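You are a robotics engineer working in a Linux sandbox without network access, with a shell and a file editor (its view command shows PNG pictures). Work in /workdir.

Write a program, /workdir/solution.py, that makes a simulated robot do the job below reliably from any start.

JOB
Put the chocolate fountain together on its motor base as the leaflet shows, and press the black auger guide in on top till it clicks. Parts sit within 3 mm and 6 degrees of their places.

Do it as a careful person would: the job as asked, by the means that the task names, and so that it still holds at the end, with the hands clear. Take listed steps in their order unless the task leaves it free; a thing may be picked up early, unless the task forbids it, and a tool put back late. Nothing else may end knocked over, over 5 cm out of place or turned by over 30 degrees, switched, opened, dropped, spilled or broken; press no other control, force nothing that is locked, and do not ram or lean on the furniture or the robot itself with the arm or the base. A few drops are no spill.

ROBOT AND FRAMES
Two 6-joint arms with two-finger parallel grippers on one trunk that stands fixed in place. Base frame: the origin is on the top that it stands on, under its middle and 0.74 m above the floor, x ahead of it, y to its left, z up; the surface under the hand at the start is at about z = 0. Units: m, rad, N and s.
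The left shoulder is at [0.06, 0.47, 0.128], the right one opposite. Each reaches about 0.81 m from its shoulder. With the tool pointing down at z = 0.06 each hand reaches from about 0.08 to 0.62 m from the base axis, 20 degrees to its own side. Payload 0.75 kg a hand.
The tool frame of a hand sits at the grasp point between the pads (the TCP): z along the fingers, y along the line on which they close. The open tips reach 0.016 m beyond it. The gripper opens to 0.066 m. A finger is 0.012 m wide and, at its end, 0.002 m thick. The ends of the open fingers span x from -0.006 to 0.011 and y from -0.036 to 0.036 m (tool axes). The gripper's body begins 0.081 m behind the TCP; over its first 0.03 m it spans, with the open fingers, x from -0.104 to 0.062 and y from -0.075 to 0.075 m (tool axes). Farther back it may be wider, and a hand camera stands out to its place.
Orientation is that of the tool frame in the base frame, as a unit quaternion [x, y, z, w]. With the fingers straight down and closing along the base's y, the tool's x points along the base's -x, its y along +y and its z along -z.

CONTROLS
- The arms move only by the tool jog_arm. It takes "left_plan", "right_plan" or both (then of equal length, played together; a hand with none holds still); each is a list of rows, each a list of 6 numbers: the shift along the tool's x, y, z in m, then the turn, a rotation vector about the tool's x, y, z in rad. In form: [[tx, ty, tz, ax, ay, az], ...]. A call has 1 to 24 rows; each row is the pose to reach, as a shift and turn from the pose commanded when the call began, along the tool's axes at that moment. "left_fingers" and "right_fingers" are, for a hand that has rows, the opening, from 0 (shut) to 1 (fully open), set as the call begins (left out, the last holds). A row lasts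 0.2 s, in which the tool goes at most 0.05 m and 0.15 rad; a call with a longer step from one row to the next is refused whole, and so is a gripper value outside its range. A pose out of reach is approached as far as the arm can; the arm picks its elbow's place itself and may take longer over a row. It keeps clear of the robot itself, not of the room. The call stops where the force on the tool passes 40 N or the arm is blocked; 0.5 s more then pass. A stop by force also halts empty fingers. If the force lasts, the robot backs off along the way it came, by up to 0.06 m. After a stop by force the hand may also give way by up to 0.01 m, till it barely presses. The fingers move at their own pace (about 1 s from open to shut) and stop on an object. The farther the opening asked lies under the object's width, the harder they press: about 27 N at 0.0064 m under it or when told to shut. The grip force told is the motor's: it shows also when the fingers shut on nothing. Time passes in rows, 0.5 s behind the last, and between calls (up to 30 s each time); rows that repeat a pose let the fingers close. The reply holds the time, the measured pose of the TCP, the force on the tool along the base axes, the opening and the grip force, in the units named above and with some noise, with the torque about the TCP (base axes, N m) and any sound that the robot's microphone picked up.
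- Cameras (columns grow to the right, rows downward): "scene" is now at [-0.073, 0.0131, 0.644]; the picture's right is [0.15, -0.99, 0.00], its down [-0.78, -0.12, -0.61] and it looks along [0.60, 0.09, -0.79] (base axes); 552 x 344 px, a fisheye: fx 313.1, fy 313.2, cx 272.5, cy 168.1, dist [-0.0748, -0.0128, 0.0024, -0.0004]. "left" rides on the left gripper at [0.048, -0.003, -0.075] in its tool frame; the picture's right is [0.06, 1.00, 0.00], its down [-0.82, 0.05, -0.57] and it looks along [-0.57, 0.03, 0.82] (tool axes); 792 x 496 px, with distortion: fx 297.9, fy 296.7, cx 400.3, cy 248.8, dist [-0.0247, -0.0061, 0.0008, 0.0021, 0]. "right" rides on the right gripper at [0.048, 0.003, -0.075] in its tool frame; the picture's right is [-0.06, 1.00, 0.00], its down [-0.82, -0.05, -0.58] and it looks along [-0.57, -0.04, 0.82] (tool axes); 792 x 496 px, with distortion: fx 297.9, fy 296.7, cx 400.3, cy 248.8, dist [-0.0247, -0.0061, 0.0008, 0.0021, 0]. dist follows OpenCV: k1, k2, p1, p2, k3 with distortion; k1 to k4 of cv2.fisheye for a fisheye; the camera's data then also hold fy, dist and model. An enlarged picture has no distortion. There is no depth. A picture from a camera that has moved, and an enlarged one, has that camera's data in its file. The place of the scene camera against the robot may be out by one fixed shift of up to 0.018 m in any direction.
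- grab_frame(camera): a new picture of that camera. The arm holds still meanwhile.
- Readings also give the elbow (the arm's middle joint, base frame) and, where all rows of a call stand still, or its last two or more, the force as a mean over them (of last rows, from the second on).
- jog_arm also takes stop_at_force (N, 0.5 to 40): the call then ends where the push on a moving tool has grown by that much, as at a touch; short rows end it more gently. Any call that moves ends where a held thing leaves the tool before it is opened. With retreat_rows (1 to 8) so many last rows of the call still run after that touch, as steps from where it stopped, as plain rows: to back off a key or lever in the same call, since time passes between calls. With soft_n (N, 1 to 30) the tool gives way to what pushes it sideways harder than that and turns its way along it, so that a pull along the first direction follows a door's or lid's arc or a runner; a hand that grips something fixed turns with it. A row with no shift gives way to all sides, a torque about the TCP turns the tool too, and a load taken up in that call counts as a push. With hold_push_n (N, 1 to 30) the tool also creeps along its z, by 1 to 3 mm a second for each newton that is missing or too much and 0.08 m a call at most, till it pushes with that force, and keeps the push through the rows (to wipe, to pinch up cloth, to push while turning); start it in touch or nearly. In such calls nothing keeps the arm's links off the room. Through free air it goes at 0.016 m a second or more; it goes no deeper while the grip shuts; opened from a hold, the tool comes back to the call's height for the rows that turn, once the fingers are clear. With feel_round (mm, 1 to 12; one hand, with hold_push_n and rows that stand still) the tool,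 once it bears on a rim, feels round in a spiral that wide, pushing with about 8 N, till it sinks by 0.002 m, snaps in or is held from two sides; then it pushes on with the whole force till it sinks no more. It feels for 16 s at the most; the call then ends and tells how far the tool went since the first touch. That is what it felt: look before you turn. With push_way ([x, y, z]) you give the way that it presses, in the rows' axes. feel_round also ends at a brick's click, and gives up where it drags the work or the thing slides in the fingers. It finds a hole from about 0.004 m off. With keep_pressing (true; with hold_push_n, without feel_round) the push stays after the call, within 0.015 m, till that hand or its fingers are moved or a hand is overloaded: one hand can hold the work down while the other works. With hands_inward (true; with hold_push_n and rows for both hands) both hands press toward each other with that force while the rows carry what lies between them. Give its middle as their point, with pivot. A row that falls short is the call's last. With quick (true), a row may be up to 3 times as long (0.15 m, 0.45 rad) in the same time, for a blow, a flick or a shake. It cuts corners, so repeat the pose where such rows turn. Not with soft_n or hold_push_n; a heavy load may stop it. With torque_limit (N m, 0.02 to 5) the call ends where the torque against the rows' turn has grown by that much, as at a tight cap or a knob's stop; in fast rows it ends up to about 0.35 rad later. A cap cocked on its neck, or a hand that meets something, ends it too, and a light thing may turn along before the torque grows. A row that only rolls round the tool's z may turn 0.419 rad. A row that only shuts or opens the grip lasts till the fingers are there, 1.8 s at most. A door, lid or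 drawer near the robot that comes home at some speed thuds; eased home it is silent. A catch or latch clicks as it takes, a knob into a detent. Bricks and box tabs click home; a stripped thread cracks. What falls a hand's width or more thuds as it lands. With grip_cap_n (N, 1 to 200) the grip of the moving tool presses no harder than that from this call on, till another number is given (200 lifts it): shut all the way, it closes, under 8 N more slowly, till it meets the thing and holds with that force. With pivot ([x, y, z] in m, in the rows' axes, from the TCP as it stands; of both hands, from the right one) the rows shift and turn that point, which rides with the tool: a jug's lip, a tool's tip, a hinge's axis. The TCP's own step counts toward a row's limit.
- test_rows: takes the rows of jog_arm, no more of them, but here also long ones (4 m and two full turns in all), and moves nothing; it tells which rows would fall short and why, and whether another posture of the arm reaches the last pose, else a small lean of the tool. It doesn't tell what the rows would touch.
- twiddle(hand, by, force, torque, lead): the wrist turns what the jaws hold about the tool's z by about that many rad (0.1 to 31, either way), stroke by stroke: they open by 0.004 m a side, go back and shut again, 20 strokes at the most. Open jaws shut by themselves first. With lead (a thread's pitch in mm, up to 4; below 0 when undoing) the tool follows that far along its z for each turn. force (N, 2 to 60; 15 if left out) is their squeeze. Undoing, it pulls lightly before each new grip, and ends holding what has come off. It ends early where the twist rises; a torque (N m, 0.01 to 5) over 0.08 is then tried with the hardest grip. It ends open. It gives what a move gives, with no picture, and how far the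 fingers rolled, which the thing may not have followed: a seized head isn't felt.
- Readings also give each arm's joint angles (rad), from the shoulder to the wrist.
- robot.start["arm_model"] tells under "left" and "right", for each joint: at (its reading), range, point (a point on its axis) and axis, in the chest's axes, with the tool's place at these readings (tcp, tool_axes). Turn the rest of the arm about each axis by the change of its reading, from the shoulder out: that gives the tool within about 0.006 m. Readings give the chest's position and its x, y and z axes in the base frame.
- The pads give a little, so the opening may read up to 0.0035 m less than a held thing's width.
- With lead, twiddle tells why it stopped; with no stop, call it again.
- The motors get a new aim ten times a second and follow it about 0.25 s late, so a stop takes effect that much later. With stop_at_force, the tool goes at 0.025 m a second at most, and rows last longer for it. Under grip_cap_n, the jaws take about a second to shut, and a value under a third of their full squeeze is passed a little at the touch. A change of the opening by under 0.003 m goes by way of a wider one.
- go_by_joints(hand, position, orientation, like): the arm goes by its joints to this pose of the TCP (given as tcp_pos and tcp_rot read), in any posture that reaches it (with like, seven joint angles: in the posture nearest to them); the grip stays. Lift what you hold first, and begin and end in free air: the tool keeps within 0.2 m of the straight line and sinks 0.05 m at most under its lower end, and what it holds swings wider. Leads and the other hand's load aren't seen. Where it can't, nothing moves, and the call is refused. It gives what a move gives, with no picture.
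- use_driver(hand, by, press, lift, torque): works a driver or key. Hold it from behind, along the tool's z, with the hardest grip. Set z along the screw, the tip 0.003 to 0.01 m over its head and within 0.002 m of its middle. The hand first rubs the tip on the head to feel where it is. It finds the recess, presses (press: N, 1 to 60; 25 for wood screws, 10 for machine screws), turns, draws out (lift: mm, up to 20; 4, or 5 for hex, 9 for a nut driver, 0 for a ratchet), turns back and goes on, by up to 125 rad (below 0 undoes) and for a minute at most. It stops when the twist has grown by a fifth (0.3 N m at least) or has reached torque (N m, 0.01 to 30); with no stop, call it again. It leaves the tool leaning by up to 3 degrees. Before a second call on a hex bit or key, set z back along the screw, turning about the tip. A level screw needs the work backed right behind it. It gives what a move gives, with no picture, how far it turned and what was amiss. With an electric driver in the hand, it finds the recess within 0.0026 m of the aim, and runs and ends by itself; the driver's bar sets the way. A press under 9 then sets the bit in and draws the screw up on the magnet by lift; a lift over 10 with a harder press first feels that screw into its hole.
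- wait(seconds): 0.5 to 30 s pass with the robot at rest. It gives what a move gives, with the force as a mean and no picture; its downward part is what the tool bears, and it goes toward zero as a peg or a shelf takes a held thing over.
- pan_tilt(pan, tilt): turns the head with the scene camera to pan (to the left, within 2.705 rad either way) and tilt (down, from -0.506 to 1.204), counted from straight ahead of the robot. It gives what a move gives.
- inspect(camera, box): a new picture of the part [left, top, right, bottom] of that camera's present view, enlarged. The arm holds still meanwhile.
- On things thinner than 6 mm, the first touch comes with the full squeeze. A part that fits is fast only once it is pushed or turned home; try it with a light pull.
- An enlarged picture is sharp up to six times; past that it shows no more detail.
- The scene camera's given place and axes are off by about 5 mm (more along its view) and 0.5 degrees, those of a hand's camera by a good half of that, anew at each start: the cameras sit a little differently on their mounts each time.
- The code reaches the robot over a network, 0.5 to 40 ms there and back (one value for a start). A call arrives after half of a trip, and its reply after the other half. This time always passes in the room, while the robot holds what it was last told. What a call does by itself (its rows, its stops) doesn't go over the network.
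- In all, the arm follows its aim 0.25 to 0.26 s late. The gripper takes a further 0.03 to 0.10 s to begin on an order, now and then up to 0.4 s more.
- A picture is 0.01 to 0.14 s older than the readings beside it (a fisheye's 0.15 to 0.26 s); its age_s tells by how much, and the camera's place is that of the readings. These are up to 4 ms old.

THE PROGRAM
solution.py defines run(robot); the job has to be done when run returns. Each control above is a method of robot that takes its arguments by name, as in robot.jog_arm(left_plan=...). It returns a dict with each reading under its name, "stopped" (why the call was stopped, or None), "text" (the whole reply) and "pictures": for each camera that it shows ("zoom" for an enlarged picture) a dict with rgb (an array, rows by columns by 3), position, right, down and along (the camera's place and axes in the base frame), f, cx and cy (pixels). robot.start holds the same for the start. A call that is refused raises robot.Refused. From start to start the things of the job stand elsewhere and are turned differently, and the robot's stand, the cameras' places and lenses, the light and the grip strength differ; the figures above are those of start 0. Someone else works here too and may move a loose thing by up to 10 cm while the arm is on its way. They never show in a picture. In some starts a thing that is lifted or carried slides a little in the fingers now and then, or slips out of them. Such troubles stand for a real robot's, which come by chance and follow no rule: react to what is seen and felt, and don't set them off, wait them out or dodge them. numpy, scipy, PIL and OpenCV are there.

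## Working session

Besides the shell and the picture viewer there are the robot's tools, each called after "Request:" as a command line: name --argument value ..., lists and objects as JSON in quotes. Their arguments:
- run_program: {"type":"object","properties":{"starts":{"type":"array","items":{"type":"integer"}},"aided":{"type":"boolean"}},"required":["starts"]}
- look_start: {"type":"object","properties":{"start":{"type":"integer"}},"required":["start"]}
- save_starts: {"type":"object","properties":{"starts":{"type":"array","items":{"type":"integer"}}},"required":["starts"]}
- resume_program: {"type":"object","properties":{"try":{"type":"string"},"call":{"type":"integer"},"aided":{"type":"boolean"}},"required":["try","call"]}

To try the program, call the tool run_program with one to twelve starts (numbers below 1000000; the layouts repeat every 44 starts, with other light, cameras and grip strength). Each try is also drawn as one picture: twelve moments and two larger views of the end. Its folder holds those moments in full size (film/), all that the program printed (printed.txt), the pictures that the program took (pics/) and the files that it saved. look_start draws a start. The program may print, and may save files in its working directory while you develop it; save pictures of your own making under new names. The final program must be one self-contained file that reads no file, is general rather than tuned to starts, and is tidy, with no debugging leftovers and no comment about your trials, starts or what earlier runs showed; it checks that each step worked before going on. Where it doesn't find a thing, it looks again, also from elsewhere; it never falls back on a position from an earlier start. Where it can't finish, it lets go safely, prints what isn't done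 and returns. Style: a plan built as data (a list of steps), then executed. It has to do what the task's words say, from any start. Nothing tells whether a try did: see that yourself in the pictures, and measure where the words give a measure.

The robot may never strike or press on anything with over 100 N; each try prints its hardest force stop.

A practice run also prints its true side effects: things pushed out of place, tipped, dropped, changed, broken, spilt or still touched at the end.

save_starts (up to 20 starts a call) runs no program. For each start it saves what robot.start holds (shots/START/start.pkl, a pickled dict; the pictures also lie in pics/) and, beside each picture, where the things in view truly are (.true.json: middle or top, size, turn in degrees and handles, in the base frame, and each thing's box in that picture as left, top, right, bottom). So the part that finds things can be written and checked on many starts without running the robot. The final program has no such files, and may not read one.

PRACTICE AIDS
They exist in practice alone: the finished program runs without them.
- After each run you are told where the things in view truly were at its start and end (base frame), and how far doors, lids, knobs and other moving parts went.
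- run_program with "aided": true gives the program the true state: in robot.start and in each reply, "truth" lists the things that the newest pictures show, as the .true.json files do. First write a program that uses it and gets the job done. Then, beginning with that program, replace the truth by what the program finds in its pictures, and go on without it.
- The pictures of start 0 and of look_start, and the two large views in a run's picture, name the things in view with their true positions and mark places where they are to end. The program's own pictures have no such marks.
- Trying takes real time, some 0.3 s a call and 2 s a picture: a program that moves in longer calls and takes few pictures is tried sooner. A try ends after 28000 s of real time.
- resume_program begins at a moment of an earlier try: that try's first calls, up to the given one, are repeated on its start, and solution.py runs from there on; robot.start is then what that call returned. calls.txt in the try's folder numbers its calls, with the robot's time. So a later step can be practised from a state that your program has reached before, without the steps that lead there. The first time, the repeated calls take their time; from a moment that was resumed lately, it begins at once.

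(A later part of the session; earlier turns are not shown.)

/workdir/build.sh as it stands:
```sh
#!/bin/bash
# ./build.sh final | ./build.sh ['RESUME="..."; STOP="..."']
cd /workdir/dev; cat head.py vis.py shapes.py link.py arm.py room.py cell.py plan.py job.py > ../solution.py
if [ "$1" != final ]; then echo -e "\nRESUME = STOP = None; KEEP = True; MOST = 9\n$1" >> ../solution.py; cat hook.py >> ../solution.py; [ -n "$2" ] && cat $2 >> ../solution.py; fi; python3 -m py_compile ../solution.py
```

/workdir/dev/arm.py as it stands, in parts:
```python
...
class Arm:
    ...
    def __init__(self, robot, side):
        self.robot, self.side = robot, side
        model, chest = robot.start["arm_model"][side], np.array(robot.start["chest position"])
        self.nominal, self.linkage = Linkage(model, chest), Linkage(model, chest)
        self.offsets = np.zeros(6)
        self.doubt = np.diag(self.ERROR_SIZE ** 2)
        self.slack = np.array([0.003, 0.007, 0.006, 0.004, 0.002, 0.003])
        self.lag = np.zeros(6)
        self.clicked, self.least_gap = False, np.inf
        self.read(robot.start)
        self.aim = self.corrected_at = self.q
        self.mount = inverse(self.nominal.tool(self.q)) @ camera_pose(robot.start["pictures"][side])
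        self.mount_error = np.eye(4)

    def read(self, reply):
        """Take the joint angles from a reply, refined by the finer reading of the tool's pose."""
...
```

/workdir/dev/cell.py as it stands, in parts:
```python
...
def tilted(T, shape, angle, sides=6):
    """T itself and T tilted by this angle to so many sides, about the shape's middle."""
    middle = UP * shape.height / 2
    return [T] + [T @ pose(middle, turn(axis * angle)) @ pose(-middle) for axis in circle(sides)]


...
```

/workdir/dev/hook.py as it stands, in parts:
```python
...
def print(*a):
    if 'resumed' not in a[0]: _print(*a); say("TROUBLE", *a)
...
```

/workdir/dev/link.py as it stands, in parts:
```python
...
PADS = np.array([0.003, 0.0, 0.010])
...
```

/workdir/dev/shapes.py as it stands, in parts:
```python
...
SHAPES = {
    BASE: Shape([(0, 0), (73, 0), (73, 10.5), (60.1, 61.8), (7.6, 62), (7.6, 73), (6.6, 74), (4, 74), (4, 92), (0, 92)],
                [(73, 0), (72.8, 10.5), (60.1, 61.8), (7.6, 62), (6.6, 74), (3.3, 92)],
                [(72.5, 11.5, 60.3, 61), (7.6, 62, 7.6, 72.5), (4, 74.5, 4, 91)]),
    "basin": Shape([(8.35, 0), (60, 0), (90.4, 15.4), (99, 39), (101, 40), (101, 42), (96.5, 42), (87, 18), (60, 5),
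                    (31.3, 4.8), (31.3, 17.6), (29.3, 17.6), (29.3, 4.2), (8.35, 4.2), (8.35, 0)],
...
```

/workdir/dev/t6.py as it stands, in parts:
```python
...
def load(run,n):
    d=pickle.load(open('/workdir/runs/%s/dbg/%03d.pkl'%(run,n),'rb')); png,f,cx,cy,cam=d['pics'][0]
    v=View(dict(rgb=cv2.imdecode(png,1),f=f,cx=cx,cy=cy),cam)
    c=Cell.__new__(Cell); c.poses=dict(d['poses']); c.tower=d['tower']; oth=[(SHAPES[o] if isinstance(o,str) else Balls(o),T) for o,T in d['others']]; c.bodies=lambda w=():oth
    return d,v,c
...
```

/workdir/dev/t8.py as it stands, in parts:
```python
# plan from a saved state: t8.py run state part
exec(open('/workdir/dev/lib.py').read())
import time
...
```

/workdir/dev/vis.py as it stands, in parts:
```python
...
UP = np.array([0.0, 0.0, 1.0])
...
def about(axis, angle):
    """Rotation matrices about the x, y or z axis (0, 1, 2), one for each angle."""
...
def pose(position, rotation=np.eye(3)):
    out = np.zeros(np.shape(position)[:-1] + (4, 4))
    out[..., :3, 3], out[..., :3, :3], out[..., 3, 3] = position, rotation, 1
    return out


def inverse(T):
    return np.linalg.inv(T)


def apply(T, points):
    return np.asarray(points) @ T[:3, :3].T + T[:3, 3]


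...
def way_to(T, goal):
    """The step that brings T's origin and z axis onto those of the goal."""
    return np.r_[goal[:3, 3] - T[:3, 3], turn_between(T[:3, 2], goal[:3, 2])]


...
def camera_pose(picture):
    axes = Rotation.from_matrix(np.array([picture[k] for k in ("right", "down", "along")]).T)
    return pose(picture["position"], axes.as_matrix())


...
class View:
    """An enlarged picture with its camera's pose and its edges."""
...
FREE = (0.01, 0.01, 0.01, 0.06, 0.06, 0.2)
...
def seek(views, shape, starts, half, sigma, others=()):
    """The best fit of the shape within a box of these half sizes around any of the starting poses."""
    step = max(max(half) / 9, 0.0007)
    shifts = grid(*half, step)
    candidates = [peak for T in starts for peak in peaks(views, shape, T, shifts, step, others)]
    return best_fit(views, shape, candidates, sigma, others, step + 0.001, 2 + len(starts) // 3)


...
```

Request:
run_program --starts '[68,73]' --aided true

```text
start 68: the program ran to its end; ended at 75 s after 76 calls; force stops 0; side effects: none; picture: runs/048_start68/film.png
truly, at the start (base frame, m): fountain motor base middle [0.332, 0.119, 0.046], turned 14.0 degrees; fountain basin middle [0.418, 0.409, 0.021], turned -86.0 degrees; auger middle [0.181, 0.342, 0.083], turned -105.0 degrees; fountain column middle [0.089, 0.154, 0.074], turned 100.0 degrees; large tier middle [0.471, -0.26, 0.017], turned -97.0 degrees; medium tier middle [0.42, -0.049, 0.017], turned -85.0 degrees; small tier middle [0.258, -0.232, 0.017], turned -92.0 degrees; crown middle [0.161, 0.025, 0.011], turned 30.0 degrees; auger guide middle [0.304, -0.024, 0.017], turned 71.0 degrees; purple tea tin middle [0.345, -0.39, 0.03], turned -65.0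 degrees; leaflet middle [0.616, 0.061, 0.133], turned -90.0 degrees; green tea tin middle [0.435, -0.39, 0.03], turned -92.0 degrees; auger stand middle [0.181, 0.342, 0.015], turned -105.0 degrees; red tea tin middle [0.345, -0.475, 0.03], turned -74.0 degrees; yellow tea tin middle [0.435, -0.475, 0.03], turned -101.0 degrees; tea scoop middle [0.245, -0.48, 0.009], turned -90.0 degrees
truly, at the end (base frame, m): fountain motor base middle [0.332, 0.119, 0.046], turned 14.0 degrees; fountain basin middle [0.332, 0.119, 0.083], turned -131.0 degrees; auger middle [0.181, 0.342, 0.083], turned -105.0 degrees; fountain column middle [0.089, 0.154, 0.074], turned 100.0 degrees; large tier middle [0.471, -0.26, 0.017], turned -97.0 degrees; medium tier middle [0.42, -0.049, 0.017], turned -85.0 degrees; small tier middle [0.258, -0.232, 0.017], turned -92.0 degrees; crown middle [0.161, 0.025, 0.011], turned 30.0 degrees; auger guide middle [0.304, -0.024, 0.017], turned 71.0 degrees; purple tea tin middle [0.345, -0.39, 0.03], turned -65.0 degrees; green tea tin middle [0.435, -0.39, 0.03], turned -92.0 degrees; auger stand middle [0.181, 0.342, 0.015], turned -105.0 degrees; red tea tin middle [0.345, -0.475, 0.03], turned -74.0 degrees; yellow tea tin middle [0.435, -0.475, 0.03], turned -101.0 degrees; tea scoop middle [0.245, -0.48, 0.009], turned -90.0 degrees; blue tea tin middle [0.345, -0.56, 0.03], turned -83.0 degrees

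start 73: the program ran to its end; ended at 151 s after 134 calls; force stops 0; side effects: none; picture: runs/048_start73/film.png
truly, at the start (base frame, m): fountain motor base middle [0.339, 0.041, 0.046], turned -99.0 degrees; fountain basin middle [0.387, 0.255, 0.021], turned -90.0 degrees; auger middle [0.092, 0.22, 0.083], turned -110.0 degrees; fountain column middle [0.193, -0.026, 0.074], turned -177.0 degrees; large tier middle [0.428, -0.275, 0.017], turned -91.0 degrees; medium tier middle [0.44, -0.115, 0.017], turned -90.0 degrees; small tier middle [0.287, -0.335, 0.017], turned 85.0 degrees; crown middle [0.111, -0.065, 0.011], turned 11.0 degrees; auger guide middle [0.28, -0.088, 0.017], turned -82.0 degrees; leaflet middle [0.619, 0.01, 0.133], turned -90.0 degrees; purple tea tin middle [0.345, -0.44, 0.03], turned -65.0 degrees; green tea tin middle [0.435, -0.44, 0.03], turned -92.0 degrees; auger stand middle [0.092, 0.22, 0.015], turned -110.0 degrees; red tea tin middle [0.345, -0.525, 0.03], turned -74.0 degrees; yellow tea tin middle [0.435, -0.525, 0.03], turned -101.0 degrees; tea scoop middle [0.245, -0.53, 0.009], turned -90.0 degrees
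truly, at the end (base frame, m): fountain motor base middle [0.339, 0.041, 0.046], turned -99.0 degrees; fountain basin middle [0.34, 0.041, 0.083], turned -121.0 degrees; auger middle [0.339, 0.041, 0.145], turned -131.0 degrees; fountain column middle [0.193, -0.026, 0.074], turned -177.0 degrees; large tier middle [0.428, -0.275, 0.017], turned -91.0 degrees; medium tier middle [0.44, -0.115, 0.017], turned -90.0 degrees; small tier middle [0.287, -0.335, 0.017], turned 85.0 degrees; crown middle [0.111, -0.065, 0.011], turned 11.0 degrees; auger guide middle [0.28, -0.088, 0.017], turned -82.0 degrees; purple tea tin middle [0.345, -0.44, 0.03], turned -65.0 degrees; green tea tin middle [0.435, -0.44, 0.03], turned -92.0 degrees; red tea tin middle [0.345, -0.525, 0.03], turned -74.0 degrees; yellow tea tin middle [0.435, -0.525, 0.03], turned -101.0 degrees; tea scoop middle [0.245, -0.53, 0.009], turned -90.0 degrees; blue tea tin middle [0.345, -0.61, 0.03], turned -83.0 degrees; auger stand middle [0.092, 0.22, 0.015], turned -110.0 degrees
```

```bash
cd /workdir/runs/047_start68; sed -n 62,131p calls.txt | awk '{printf "%s:%s:%s ", $1,$2,substr($4,1,4)}'; echo; python3 - <<'EOF'
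import glob,json,cv2,numpy as np
fs=sorted(glob.glob('pics/*_zoom.json'))[21:]
ims=[]
for f in fs:
    j=json.load(open(f)); n=f[5:8]
    print(n,np.round(j['position'],3),np.round(j['along'],2),round(j['f']))
    im=cv2.imread(f[:-4]+'png'); s=min(390/im.shape[1],290/im.shape[0]); im=cv2.resize(im,None,fx=s,fy=s,interpolation=cv2.INTER_AREA)
    c=np.zeros((290,390,3),np.uint8); c[:im.shape[0],:im.shape[1]]=im; cv2.putText(c,n,(4,20),0,0.7,(0,255,255),2); ims.append(c)
ims=ims[:16]
while len(ims)%4: ims.append(ims[0]*0)
cv2.imwrite('/tmp/m.jpg',np.vstack([np.hstack(ims[i:i+4]) for i in range(0,len(ims),4)]))
EOF
```

```text
62:66.2:insp 63:67.3:wait 64:67.3:insp 65:67.4:insp 66:67.5:insp 67:69.0:wait 68:69.0:insp 69:70.7:jog_ 70:73.0:jog_ 71:73.9:jog_ 72:75.6:jog_ 73:77.3:jog_ 74:79.1:jog_ 75:80.8:jog_ 76:81.8:wait 77:81.8:insp 78:81.9:insp 79:82.0:insp 80:83.3:wait 81:83.3:insp 82:83.5:insp 83:85.3:jog_ 84:87.1:jog_ 85:88.8:jog_ 86:89.6:go_b 87:90.6:wait 88:91.9:jog_ 89:92.9:wait 90:94.2:jog_ 91:99.9:jog_ 92:105.0:jog_ 93:110.4:jog_ 94:115.3:jog_ 95:116.1:go_b 96:117.1:wait 97:118.1:wait 98:119.0:jog_ 99:122.2:wait 100:123.2:wait 101:124.2:jog_ 102:127.3:wait 103:128.3:wait 104:129.2:jog_ 105:132.4:wait 106:133.4:wait 107:134.3:jog_ 108:137.6:wait 109:138.6:wait 110:139.5:jog_ 111:142.6:wait 112:143.6:wait 113:144.6:jog_ 114:147.7:wait 115:148.7:wait 116:149.6:jog_ 117:156.8:jog_ 118:157.6:go_b 119:162.7:jog_ 120:163.4:go_b 121:168.6:jog_ 122:169.3:go_b 123:174.4:jog_ 124:175.2:go_b 125:176.1:jog_ 126:178.8:jog_ 127:179.8:wait 128:180.8:jog_ 129:186.1:jog_ 130:187.0:jog_ 
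033 [ 0.311 -0.42   0.324] [ 0.09  0.97 -0.21] 1617
041 [0.354 0.411 0.158] [ 0.76 -0.11 -0.64] 245
045 [0.373 0.418 0.131] [ 0.78 -0.13 -0.62] 245
048 [0.354 0.423 0.083] [ 0.77 -0.12 -0.63] 245
053 [0.352 0.424 0.16 ] [ 0.75 -0.14 -0.64] 245
060 [0.299 0.165 0.203] [ 0.48 -0.62 -0.62] 245
061 [0.299 0.165 0.203] [ 0.48 -0.62 -0.62] 245
072 [0.406 0.178 0.112] [-0.61 -0.52  0.59] 238
075 [-0.079 -0.     0.637] [ 0.54 -0.   -0.84] 1205
076 [ 0.312 -0.42   0.324] [ 0.09  0.97 -0.2 ] 1082
077 [0.406 0.178 0.112] [-0.61 -0.52  0.59] 238
079 [0.406 0.178 0.112] [-0.61 -0.52  0.59] 249
090 [-0.079 -0.     0.637] [ 0.54 -0.   -0.84] 1482
091 [ 0.312 -0.42   0.324] [ 0.09  0.97 -0.2 ] 1378
092 [0.406 0.172 0.089] [-0.66 -0.52  0.54] 238
094 [0.406 0.172 0.089] [-0.66 -0.52  0.54] 249
095 [0.406 0.172 0.089] [-0.66 -0.52  0.54] 238
```

View /tmp/m.jpg

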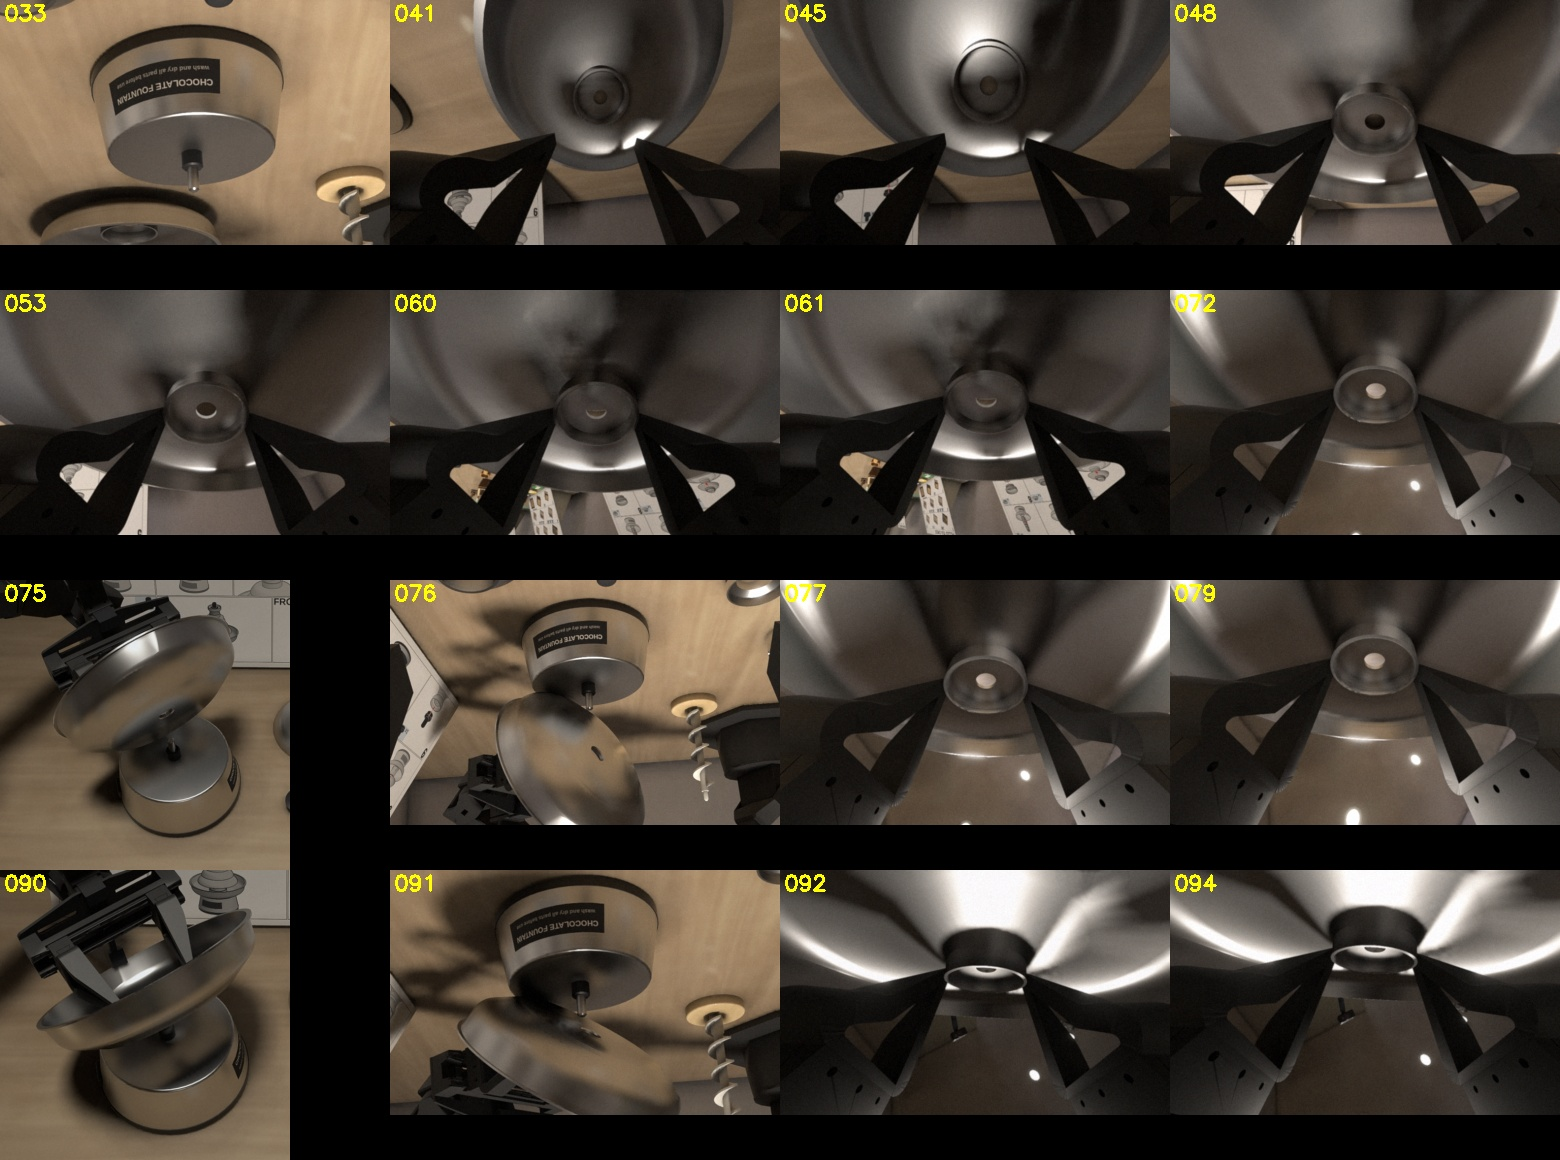

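```bash
cd /workdir; ./build.sh; cat dev/lib.py | head -20; cat > dev/t20.py <<'EOF'
exec(open('/workdir/dev/lib.py').read())
import json
mount=pose([0.048,-0.003,-0.075],Rotation.from_matrix(np.array([[0.06,1,0],[-0.82,0.05,-0.57],[-0.57,0.03,0.82]]).T).as_matrix())
def vw(n):
    f='/workdir/runs/047_start68/pics/%s_zoom'%n; j=json.load(open(f+'.json')); j['rgb']=cv2.imread(f+'.png')[...,::-1]
    return View(j,mount), camera_pose(j)@inverse(mount)
sh=SHAPES['basin']; v,tool=vw('053')
grip=inverse(tool)@pose(apply(tool,PADS)-UP*0.012)
def rep(tag,f,g): print(tag,'%.2f n%d'%(f.score,f.count),np.round(way_to(g,f.pose)[:3]*1e3,1),np.round(way_to(g,f.pose)[3:],2),'pads',np.round(apply(inverse(f.pose),PADS)*1e3,1))
f=seek([v],sh,tilted(grip,sh,0.05),(0.008,)*3,FREE); rep('053',f,grip); grip=f.pose
f=seek([vw('060')[0]],sh,tilted(grip,sh,0.05),(0.008,)*3,FREE); rep('060',f,grip)
turns=about(1,np.linspace(-1.6,1.6,41)); swings=pose(np.tile(PADS,(41,1)),turns)@pose(-PADS)
f=seek([vw('061')[0]],sh,list(swings@grip),(0.012,)*3,FREE); rep('061',f,grip); bad=f.pose
for n in ('072','079'):
    rep(n+' true',seek([vw(n)[0]],sh,tilted(grip,sh,0.05),(0.008,)*3,FREE),grip); rep(n+' bad',seek([vw(n)[0]],sh,tilted(bad,sh,0.05),(0.008,)*3,FREE),grip)
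EOF
cd dev; python3 t20.py; grep -h "check_grip" ../runs/04[68]_*/dbg.txt ../runs/03[14]_*/dbg.txt | sed 's/ tier/_tier/; s/auger guide/guide/' | awk '{n=substr($7,2); k=$4; c[k]++; if(!(k in lo)||$6<lo[k])lo[k]=$6; if(!(k in mn)||n+0<mn[k])mn[k]=n+0; if($6<0.5) low[k]=low[k]" "$6"/"n} END{for(k in c) print k,c[k],"min",lo[k],"minN",mn[k],low[k]}'
```

```text
import os
for _f in ('head','vis','shapes','link','arm','room','cell','plan','job','tools'):
    exec(open('/workdir/dev/%s.py'%_f).read())
053 0.42 n472 [ 3.2 -1.4 -0.1] [ 0.04  0.02 -0.01] pads [ 3.   0.3 12.8]
060 0.40 n472 [ 0. -0. -0.] [-0. -0.  0.] pads [ 3.   0.3 12.8]
061 0.40 n472 [ 0.  -0.1  0.1] [-0. -0.  0.] pads [ 3.   0.3 12.9]
072 true 0.46 n466 [ 0.6 -0.1 -0.4] [-0.    0.06  0.  ] pads [ 3.   0.3 12.8]
072 bad 0.46 n467 [ 0.6 -0.1 -0.5] [-0.    0.06  0.  ] pads [ 3.   0.6 12.7]
079 true 0.48 n474 [ 0.6 -0.1 -0.4] [-0.    0.06  0.  ] pads [ 2.9  0.4 12.9]
079 bad 0.48 n474 [ 0.6 -0.1 -0.4] [-0.    0.06  0.  ] pads [ 2.9  0.6 12.8]
crown 45 min 0.54 minN 460 
column 54 min 0.19 minN 74  0.19/502
medium_tier 46 min 0.56 minN 261 
guide 47 min 0.52 minN 95 
basin 62 min 0.43 minN 341  0.43/352 0.44/354
small_tier 47 min 0.58 minN 303 
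auger 59 min 0.51 minN 213 
large_tier 52 min 0.48 minN 183  0.48/248 0.49/244
```

```bash
cd /workdir/dev; ls; wc -l *.py; cat build.sh; cat ed.py
```

```text
allposes.pkl
arm.py
arm0.py
bundle.py
cell.py
data.py
drop.py
e1.py
e2.py
e3.py
e4.py
ed.py
exp_lib.py
f3.py
feas.py
feas2.py
fits8.pkl
fuse.py
fuse2.py
head.py
hook.py
job.py
lib.py
link.py
meas0.py
meas1.py
old5
old6
old7
old8
plan.py
poses.pkl
room.py
shapes.py
t1.py
t2.py
t20.py
t3.py
t4.py
t5.py
t6.py
t7.py
t8.py
tools.py
tune.py
vis.py
vis_old.py
x_gbj.py
x_k.py
x_rep.py
   227 arm.py
    81 arm0.py
    44 bundle.py
   267 cell.py
    14 data.py
    28 drop.py
    31 e1.py
    26 e2.py
    83 e3.py
    67 e4.py
     4 ed.py
    35 exp_lib.py
     3 f3.py
    28 feas.py
    25 feas2.py
    42 fuse.py
    27 fuse2.py
    41 head.py
   133 hook.py
   423 job.py
     3 lib.py
    86 link.py
    35 meas0.py
    18 meas1.py
   161 plan.py
   114 room.py
    48 shapes.py
    36 t1.py
    12 t2.py
    15 t20.py
    10 t3.py
    23 t4.py
    16 t5.py
    13 t6.py
     6 t7.py
    15 t8.py
    17 tools.py
    26 tune.py
   462 vis.py
   230 vis_old.py
    41 x_gbj.py
    24 x_k.py
    20 x_rep.py
  3060 total
def sub(p,old,new,cnt=1):
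    p='/workdir/dev/'+p; s=open(p).read(); assert old in s,(p,old); open(p,'w').write(s.replace(old,new) if cnt==0 else s.replace(old,new,cnt))
def cut(p,a,b,new):
    p='/workdir/dev/'+p; s=open(p).read(); i=s.index(a); j=s.index(b,i) if b else len(s); open(p,'w').write(s[:i]+new+s[j:])cat: build.sh: No such file or directory
```

```bash
cd /workdir/dev; cat head.py; cat job.py
```

```text
"""Puts the chocolate fountain together on its motor base and clicks the auger guide in.

PLAN lists the steps in the leaflet's order. Each part is found by fitting its outline to the edges in the cameras'
pictures, gripped under the eye of the hand's camera, lined up over the tower with all three cameras and lowered with a
light push. With the hands clear it is then checked in its seat. A step that goes wrong is begun anew, with empty hands
and a new look at the table.
"""

import contextlib
import itertools
import re
from collections import namedtuple

import cv2
import numpy as np
from scipy.spatial import ConvexHull
from scipy.spatial.transform import Rotation

# ---------------------------------------------------------------- the plan

BASE = "motor base"
STAND = "auger stand"

# host, seat: the part from which this one's place is reckoned, and its height above that.
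# entry: how far above its seat it is lined up before it goes on.
# grip, top: the height at which it is held, and that at which this hold ends.
# lean, most_lean: how far the hand should and may lean with it.
# click: whether it is pressed in till it clicks. pinch: whether it is held by its rim instead, to be turned over.
Step = namedtuple("Step", "part host seat entry grip top lean most_lean click pinch", defaults=[False, False])
PLAN = [
    Step("basin", BASE, 0.0620, 0.034, 0.0120, 0.0176, 0.2, 0.45),
    Step("auger", BASE, 0.0740, 0.022, 0.1345, 0.1440, 0.7, 1.15),
    Step("column", "basin", 0.0042, 0.134, 0.1220, 0.1335, 0.3, 1.15),
    Step("large tier", "column", 0.0409, 0.056, 0.0275, 0.0330, 0.2, 0.85),
    Step("medium tier", "column", 0.0669, 0.053, 0.0275, 0.0330, 0.2, 0.85),
    Step("small tier", "column", 0.0929, 0.042, 0.0275, 0.0330, 0.2, 0.85),
    Step("crown", "column", 0.1340, 0.018, 0.0155, 0.0210, 0.2, 0.85),
    Step("auger guide", "column", 0.1404, 0.014, 0.0220, 0.0320, 0.1, 0.60, click=True),
]




# ---------------------------------------------------------------- the job

Region = namedtuple("Region", "radius height")
TABLE_MIDDLE = (0.27, 0.0, 0.05)
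POSTS = [(0.25, 0.0), (0.33, 0.18), (0.1, 0.24)]
PUSH = 7
TRIES = 7


class Job:
    """Carries out the steps. While a part is in a hand, move is the move under way, with the grip as last seen."""

    def __init__(self, robot):
        self.robot = robot
        self.cell = Cell(robot)
        self.planner = Planner(self.cell)
        self.move = self.origin = None

    @property
    def clicked(self):
        return any(arm.clicked for arm in self.cell.arms.values())

    # -- moving about

    def travel(self, arm, goal):
        cell, move = self.cell, self.move
        unknown = [] if "column" in cell.poses and "auger" in cell.poses else [(0.25, 0.0, 0.45, 0.16)]
        room = cell.room(arm, [move.step.part] if move else [], unknown)
        load = (move.grip, SHAPES[move.step.part]) if move and move.arm is arm else None
        path = room.route(arm.linkage, arm.joints, goal, arm.gap, load)
        if path is None:
            raise Trouble(f"there is no clear way for the {arm.side} arm")
        cell.fixes[arm.side] = np.eye(4)
        arm.go(path)

    def stand_by(self, arm, point=None, post=POSTS[0]):
        """Raise the hand to a post, so far ahead of its shoulder and inward, to look at a point or else the tower."""
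        if point is None:
            point = along(self.cell.poses[BASE], 0.16) if BASE in self.cell.poses else TABLE_MIDDLE
        wrist = arm.linkage.shoulder + (post[0], -np.sign(arm.linkage.shoulder[1]) * post[1], 0.32)
        way = point - wrist
        lean = np.clip(np.arctan2(np.hypot(*way[:2]) - 0.03, -way[2] - 0.135) - 0.55, 0.2, 0.85)
        R = tool_axes(np.arctan2(way[1], way[0]), lean)
        goal = arm.linkage.solve(pose(wrist + R[:, 2] * arm.linkage.hand, R))
        if abs(goal - arm.joints).max() > 0.12:
            self.travel(arm, np.clip(goal, *arm.linkage.limits))
        if arm.gap < OPEN_GAP - 0.003:
            arm.set_gap(OPEN_GAP)

    def withdraw(self):
        for arm in sorted(self.cell.arms.values(), key=lambda arm: arm.tool[2, 3]):
            self.stand_by(arm)

    def rise(self, arm):
        """Lift the empty hand clear of what stands around it."""
        tips = arm.tool @ pose(PADS)
        lift = max(self.cell.top_near([(*tips[:2, 3], 0.05)]), 0.02) + 0.045 - tips[2, 3]
        if lift > 0:
            way = self.planner.way_down(tips[:3, 3], 0.02, 0.03, lift)
            arm.go(arm.path_through(pose(PADS), [pose(shift) @ tips for shift in way[::-1]]), 0.35)

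    # -- finding parts

    def search(self, names, falls):
        """Search for parts with the scene camera, then with each hand's camera from one post after another."""
        cell = self.cell
        for post, side in [(None, "scene"), *itertools.product(POSTS, cell.arms)]:
            if all(name in cell.poses for name in names):
                return
            if post is None:
                cell.search(names, side, falls)
                continue
            with contextlib.suppress(Trouble):
                self.stand_by(cell.arms[side], TABLE_MIDDLE, post)
                if BASE in cell.poses:
                    cell.train_on_tower(cell.arms[side], BASE)
                cell.search(names, side, falls)
            self.stand_by(cell.arms[side])

    def see_on_tower(self, step, watcher, starts):
        """The best fit of the part near any of these poses on the tower, with the hands clear."""
        cell, shape, goal = self.cell, SHAPES[step.part], self.planner.goal(step)
        cell.settle()
        rise = max(T[2, 3] for T in starts) - goal[2, 3]
        region = Region(max(shape.radius, 0.035), shape.height + rise + 0.04)
        views = [cell.look(camera, region, raised(goal, -0.03), 0.01) for camera in ("scene", watcher.side)]
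        for view in views:
            cell.anchor(view, step.host)
        return seek(views, shape, starts, (0.007,) * 3, FREE, cell.bodies([step.part]))

    def locate(self, step):
        """Find the step's part anew, and all other loose parts that are no longer where they were."""
        cell, name, shape = self.cell, step.part, SHAPES[step.part]
        last = cell.poses.pop(name, None)
        cell.follow_tower(step.host)
        before, goal = dict(cell.poses), self.planner.goal(step)
        loose = [other for other in SHAPES if other not in cell.tower]
        for other in set(loose) & set(before):
            if cell.confirm(other, "scene", before[other], 0.008) is False:
                del cell.poses[other]
        if last is not None and shape.span(last)[0] < 0.02:
            cell.confirm(name, "scene", last, 0.012)
        elif last is None or np.linalg.norm(last[:2, 3] - goal[:2, 3]) < 0.06:
            watcher = min(cell.arms.values(), key=lambda arm: np.linalg.norm(arm.tool[:2, 3] - goal[:2, 3]))
            cell.train_on_tower(watcher, step.host)
            starts = [start for height in np.arange(0, step.entry + 0.006, 0.012)
                      for T in spun(raised(goal, height), shape) for start in tilted(T, shape, 0.12)]
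            fit = self.see_on_tower(step, watcher, starts)
            if fit.score > SEEN:
                cell.poses[name] = fit.pose
        self.search(loose, falls=True)
        cell.poses = {**before, **cell.poses}
        if name not in cell.poses:
            raise Trouble(f"the {name} isn't to be seen")

    # -- taking a part

    def look_before_grip(self, arm, step, half):
        """See the part from the hand that is to take it, which learns its errors from that. Gives the hold's frame."""
        cell, name, shape, T = self.cell, step.part, SHAPES[step.part], self.cell.poses[step.part]
        cell.settle()
        view = cell.look(arm.side, shape, T, half + 0.005)
        starts = tilted(T, shape, 0.05) if half > 0.01 else [T]
        fit = seek([view], shape, starts, (half,) * 3, FREE, cell.bodies([name]))
        if fit.score < (SEEN if half > 0.01 else FAINT):
            raise Trouble(f"the {name} isn't where it was")
        local, on_table = inverse(arm.tool) @ fit.pose, tilt_of(T) < 0.1 and T[2, 3] < 0.02
        arm.correct(local, T, (0.005, 0.005, 0.0007, 0.004, 0.004) if on_table else (0.006, 0.006, 0.005, 0.05, 0.05))
        cell.poses[name] = arm.tool @ local
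        return cell.poses[name] @ pose(UP * step.grip)

    def approach(self, move):
        """Bring the open fingers round the part."""
        arm, step, pads = move.arm, move.step, move.grip @ pose(UP * move.step.grip)
        self.travel(arm, move.start)
        arm.gauge()
        hold = self.look_before_grip(arm, step, 0.028)
        if opening(step) < OPEN_GAP:
            arm.set_gap(opening(step))
        if move.way[1:]:
            arm.go(arm.path_through(pads, [pose(shift) @ hold for shift in move.way[1:]]), 0.35)
        aside = pose(unit(arm.tool[:3, 0] * (-1, -1, 0)) * 0.022 * (step.part == "basin"))
        arm.bring(pads, aside @ raised(hold, self.planner.hover(step, self.cell.poses[step.part])), 0.004)
        hold = self.look_before_grip(arm, step, 0.008)
        arm.go(arm.path_through(pads, [aside @ raised(hold, 0.002), hold]), 0.25)
        for attempt in range(4):
            hold = self.look_before_grip(arm, step, 0.007)
            miss = way_to(arm.tool @ pads, hold)[:3]
            if np.linalg.norm(miss[:2]) < 0.0025 and -0.0015 < miss[2] < 0.0025:
                return
            if attempt < 3:
                arm.land(pads, hold)
        if np.linalg.norm(miss) > 0.004:
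            raise Trouble(f"the fingers don't get round the {step.part}")

    def pick(self, move):
        """Take the part and lift it clear."""
        arm, step = move.arm, move.step
        self.approach(move)
        origin = self.cell.poses[step.part]
        grip = inverse(arm.tool) @ origin
        arm.shut(step.pinch)
        if not arm.holds:
            raise Trouble(f"the fingers missed the {step.part}")
        self.move, self.origin = move._replace(grip=grip), origin
        arm.go(arm.path_through(grip, [pose(shift) @ origin for shift in move.way[::-1]]), 0.35)
        self.check_grip()
        if apply(inverse(self.move.grip), PADS)[2] > step.top + 0.001:
            raise Trouble(f"the {step.part} has slid too far in the fingers")

    def note_grip(self, T):
        """The held part has been seen at T."""
        self.cell.poses[self.move.step.part] = T
        self.move = self.move._replace(grip=inverse(self.move.arm.tool) @ T)

    def held_pose(self):
        """Where the held part should be, once the arm is at rest."""
        self.cell.settle()
        self.note_grip(self.move.arm.tool @ self.move.grip)
        if not self.move.arm.holds:
            raise Trouble(f"the {self.move.step.part} has slipped out")
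        return self.cell.poses[self.move.step.part]

    def check_grip(self):
        """See from the hand's own camera how the part sits in the fingers."""
        T, cell, arm, step = self.held_pose(), self.cell, self.move.arm, self.move.step
        shape, others = SHAPES[step.part], cell.bodies([step.part])
        fit = seek([cell.look(arm.side, shape, T, 0.015)], shape, tilted(T, shape, 0.05), (0.008,) * 3, FREE, others)
        if fit.score < PLAIN:
            turns = about(0 if step.pinch else 1, np.linspace(-1.6, 1.6, 41))
            swings = pose(np.tile(PADS, (len(turns), 1)), turns) @ pose(-PADS)
            view = cell.look(arm.side, shape, T, 0.02 + step.grip)
            swung = seek([view], shape, list(arm.tool @ swings @ self.move.grip), (0.012,) * 3, FREE, others)
            fit = max(fit, swung, key=lambda fit: fit.score)
        if fit.score < FAINT:
            raise Trouble(f"the {step.part} doesn't show in the hand")
        self.note_grip(fit.pose)

    def redirect(self, places):
        """Plan the rest of the move anew, to one of these places."""
        take = self.move._replace(start=self.move.arm.joints)
        move = self.planner.best_clear([move for place in places for move in self.planner.endings([take], place)])
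        if move is None:
            raise Trouble(f"the {take.step.part} can't be brought to its place as it is held")
        self.move = move._replace(start=self.move.start)

    def carry(self):
        """Bring the held part above the move's place and in line with it, also if it swings in the fingers."""
        arm, axis = self.move.arm, self.move.place[:3, 2]
        for _ in range(3):
            if self.move.step.pinch or (arm.linkage.tool(self.move.end) @ self.move.grip)[:3, 2] @ axis < 0.97:
                self.redirect([self.move.place])
            self.travel(arm, self.move.end)
            arm.gauge()
            self.check_grip()
            if (arm.tool @ self.move.grip)[:3, 2] @ axis > 0.96:
                return
        raise Trouble(f"the {self.move.step.part} keeps swinging in the fingers")

    # -- putting a part on

    def sight(self, half):
        """See the held part against the tower with all three cameras. Gives the step from its seat to it."""
        T, cell, arm, step = self.held_pose(), self.cell, self.move.arm, self.move.step
        shape, goal = SHAPES[step.part], self.planner.goal(step)
        below = np.clip(T[2, 3] - goal[2, 3], 0, 0.06) + 0.03
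        region = Region(max(shape.radius, 0.035), shape.height + below)
        views = [cell.look(camera, region, raised(T, -below), half + 0.005)
                 for camera in ("scene", cell.other(arm).side, arm.side)]
        shown = [cell.anchor(view, step.host, span) for view, span in zip(views, (0, 0, half))]
        if not any(shown):
            raise Trouble("the tower isn't where it was")
        views, others = views if shown[2] else views[:2], cell.bodies([step.part])
        rough = seek(views, shape, tilted(T, shape, 0.04) if half > 0.01 else [T], (half,) * 3, FREE, others)
        fit = blend(views, shape, rough.pose, T, (half,) * 3 + (0.1, 0.1, 0.4), others)
        if fit.score < FAINT:
            self.check_grip()
        else:
            noise = np.sqrt(np.diag(fit.spread))[:5] + (0.0005, 0.0005, 0.0005, 0.005, 0.005)
            arm.correct(self.move.grip, fit.pose, noise)
            self.note_grip(fit.pose)
        return way_to(goal, cell.poses[step.part])

    def line_up(self, height):
        """Bring the held part right above its seat, at this height."""
        for _ in range(3):
            self.move.arm.bring(self.move.grip, self.planner.goal(self.move.step, height), 0.001)
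            off = self.sight(0.005)
            if np.linalg.norm(off[:2]) < 0.0012 and abs(off[2] - height) < 0.003 and np.linalg.norm(off[3:]) < 0.02:
                return

    def seat(self):
        """Lower the part onto its seat with a light push. Where it catches, line it up anew and feel round."""
        arm, step, goal = self.move.arm, self.move.step, self.planner.goal(self.move.step)
        self.sight(0.018)
        arm.bring(self.move.grip, raised(goal, self.planner.clear_height(step.part, goal) - 0.012), 0.003)
        height, caught = step.entry, 0
        while caught < 6:
            self.line_up(height)
            arm.press(PUSH - 3 * (step.click and not caught), 3.6, **(dict(feel_round=3) if caught % 2 else {}))
            reached = self.sight(0.007)[2]
            if reached < 0.003 + 0.002 * step.click:
                return
            caught += height - reached < 0.04
            height = min(reached + 0.005, step.entry)
        raise Trouble(f"the {step.part} doesn't go on")

    def let_go(self):
        arm, step = self.move.arm, self.move.step
        self.move = None
        if step.pinch:
            arm.shed()
        else:
            arm.set_gap(min(opening(step), arm.gap + 0.02))
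        self.rise(arm)

    def set_down(self, place):
        """Lower the held part onto a place on the table and let go."""
        arm, name = self.move.arm, self.move.step.part
        way = self.planner.way_down(place[:3, 3], SHAPES[name].radius, 0.035, 0.06)
        for shift in way[1:] + [UP * 0.02]:
            arm.bring(self.move.grip, pose(shift) @ place, 0.002)
        arm.press(3, 2.6)
        T = arm.tool @ self.move.grip
        rights = tilt_of(place) < max(SHAPES[name].rights, default=0.0) + 0.1
        self.cell.poses[name] = upright(T, place[2, 3] * standing(T)) if rights else T
        self.let_go()

    def seated(self, step):
        """Whether the part was last seen in its place, having clicked if it is to."""
        miss = way_to(self.cell.poses[step.part], self.planner.goal(step))
        in_place = np.linalg.norm(miss[:3]) < 0.0028 and np.linalg.norm(miss[3:]) < 0.08
        return in_place and (self.clicked or not step.click)

    # -- the steps

    def prepare(self, _attempt):
        """Draw the arms back and find the parts."""
        cell = self.cell
        for arm in cell.arms.values():
            arm.aim_at(arm.q - (0, 0.015, 0.01, 0, 0, 0))
            self.stand_by(arm, TABLE_MIDDLE)
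        cell.turn_head()
        for arm in cell.arms.values():
            cell.calibrate_hand(arm)
        self.search(list(SHAPES), falls=False)
        if BASE not in cell.poses:
            raise Trouble(f"the {BASE} isn't to be seen")

    def fetch(self, step):
        """Get the part into a hand that can put it on, with the other hand's camera trained on the tower."""
        for _ in range(4):
            move = self.planner.direct(step)
            if move:
                self.cell.train_on_tower(self.cell.other(move.arm), step.host)
                self.pick(move)
                return
            move = self.planner.detour(step)
            if move is None:
                break
            self.pick(move)
            self.carry()
            self.set_down(self.move.place)
            self.withdraw()
            self.locate(step)
        raise Trouble(f"the {step.part} is out of reach")

    def fit_part(self, step):
        """Put the part on, and see that it sits in its place with the hands clear."""
        cell = self.cell
        self.withdraw()
        cell.follow_tower(step.host)
        self.fetch(step)
        arm = self.move.arm
        self.carry()
        self.seat()
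        if step.click:
            arm.press_to_click(np.arange(10, 37, 3))
            if not self.clicked:
                raise Trouble(f"the {step.part} doesn't click")
        self.let_go()
        self.withdraw()
        fit = self.see_on_tower(step, cell.other(arm), [cell.poses[step.part]])
        cell.poses[step.part] = fit.pose
        if fit.score < FAINT or not self.seated(step):
            raise Trouble(f"the {step.part} doesn't sit in its place")

    def put_back(self):
        """Take the held part back to where it was, or else to a free place on the table."""
        T, arm, step = self.held_pose(), self.move.arm, self.move.step
        if step.click and self.clicked:
            self.let_go()
            return
        lift = self.planner.clear_height(step.part, T, 0.0)
        arm.go(arm.path_through(self.move.grip, [raised(T, lift)]), 0.35)
        back = SHAPES[step.part].span(self.origin)[0] < 0.02
        if not back:
            self.redirect(self.planner.free_places(step))
        self.travel(arm, self.move.start if back else self.move.end)
        self.set_down(self.origin if back else self.move.place)

    def clear_hands(self):
        """Empty both hands and draw them back."""
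        self.cell.settle()
        if self.move and not self.move.arm.holds:
            self.move = None
        for arm in self.cell.arms.values():
            if not (self.move and self.move.arm is arm):
                if 0.003 < arm.gap < OPEN_GAP - 0.003:
                    arm.set_gap(arm.gap + 0.02)
                self.rise(arm)
                self.stand_by(arm)
        if self.move:
            self.put_back()
        self.withdraw()

    def put_on(self, step, attempt):
        """One try at a step. Each further try begins with empty hands and a new look at everything."""
        cell = self.cell
        if not attempt:
            for arm in cell.arms.values():
                arm.clicked = False
        if attempt or step.part not in cell.poses:
            self.clear_hands()
            self.locate(step)
        if not self.seated(step):
            if step.click and self.clicked:
                raise Trouble(f"the {step.part} has clicked, but doesn't show in its place")
            self.fit_part(step)
        cell.poses[step.part] = aligner(cell.poses[step.part], self.planner.goal(step)) @ cell.poses[step.part]
        cell.tower.append(step.part)

    def give_up(self, attempt):
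        """Leave off with empty hands. A part that can't be taken back is lowered onto what is below it."""
        if attempt > 1 and self.move and self.move.arm.holds:
            for _ in range(4):
                self.move.arm.press(3, 4.6)
            self.let_go()
        self.clear_hands()

    def persist(self, action, *arguments):
        """Try an action till it goes through. Tells whether it did."""
        for attempt in range(TRIES):
            try:
                action(*arguments, attempt)
                return True
            except (Trouble, ValueError, self.robot.Refused) as trouble:
                print(f"Trouble: {trouble}.")
        return False


def run(robot):
    job, steps = Job(robot), list(PLAN)
    if job.persist(job.prepare):
        while steps and job.persist(job.put_on, steps[0]):
            steps.pop(0)
    if steps:
        job.persist(job.give_up)
        print(f"Not done: {', '.join(step.part for step in steps)}.")
    else:
        print("Done: all parts sit in their places, and the auger guide has clicked.")
```

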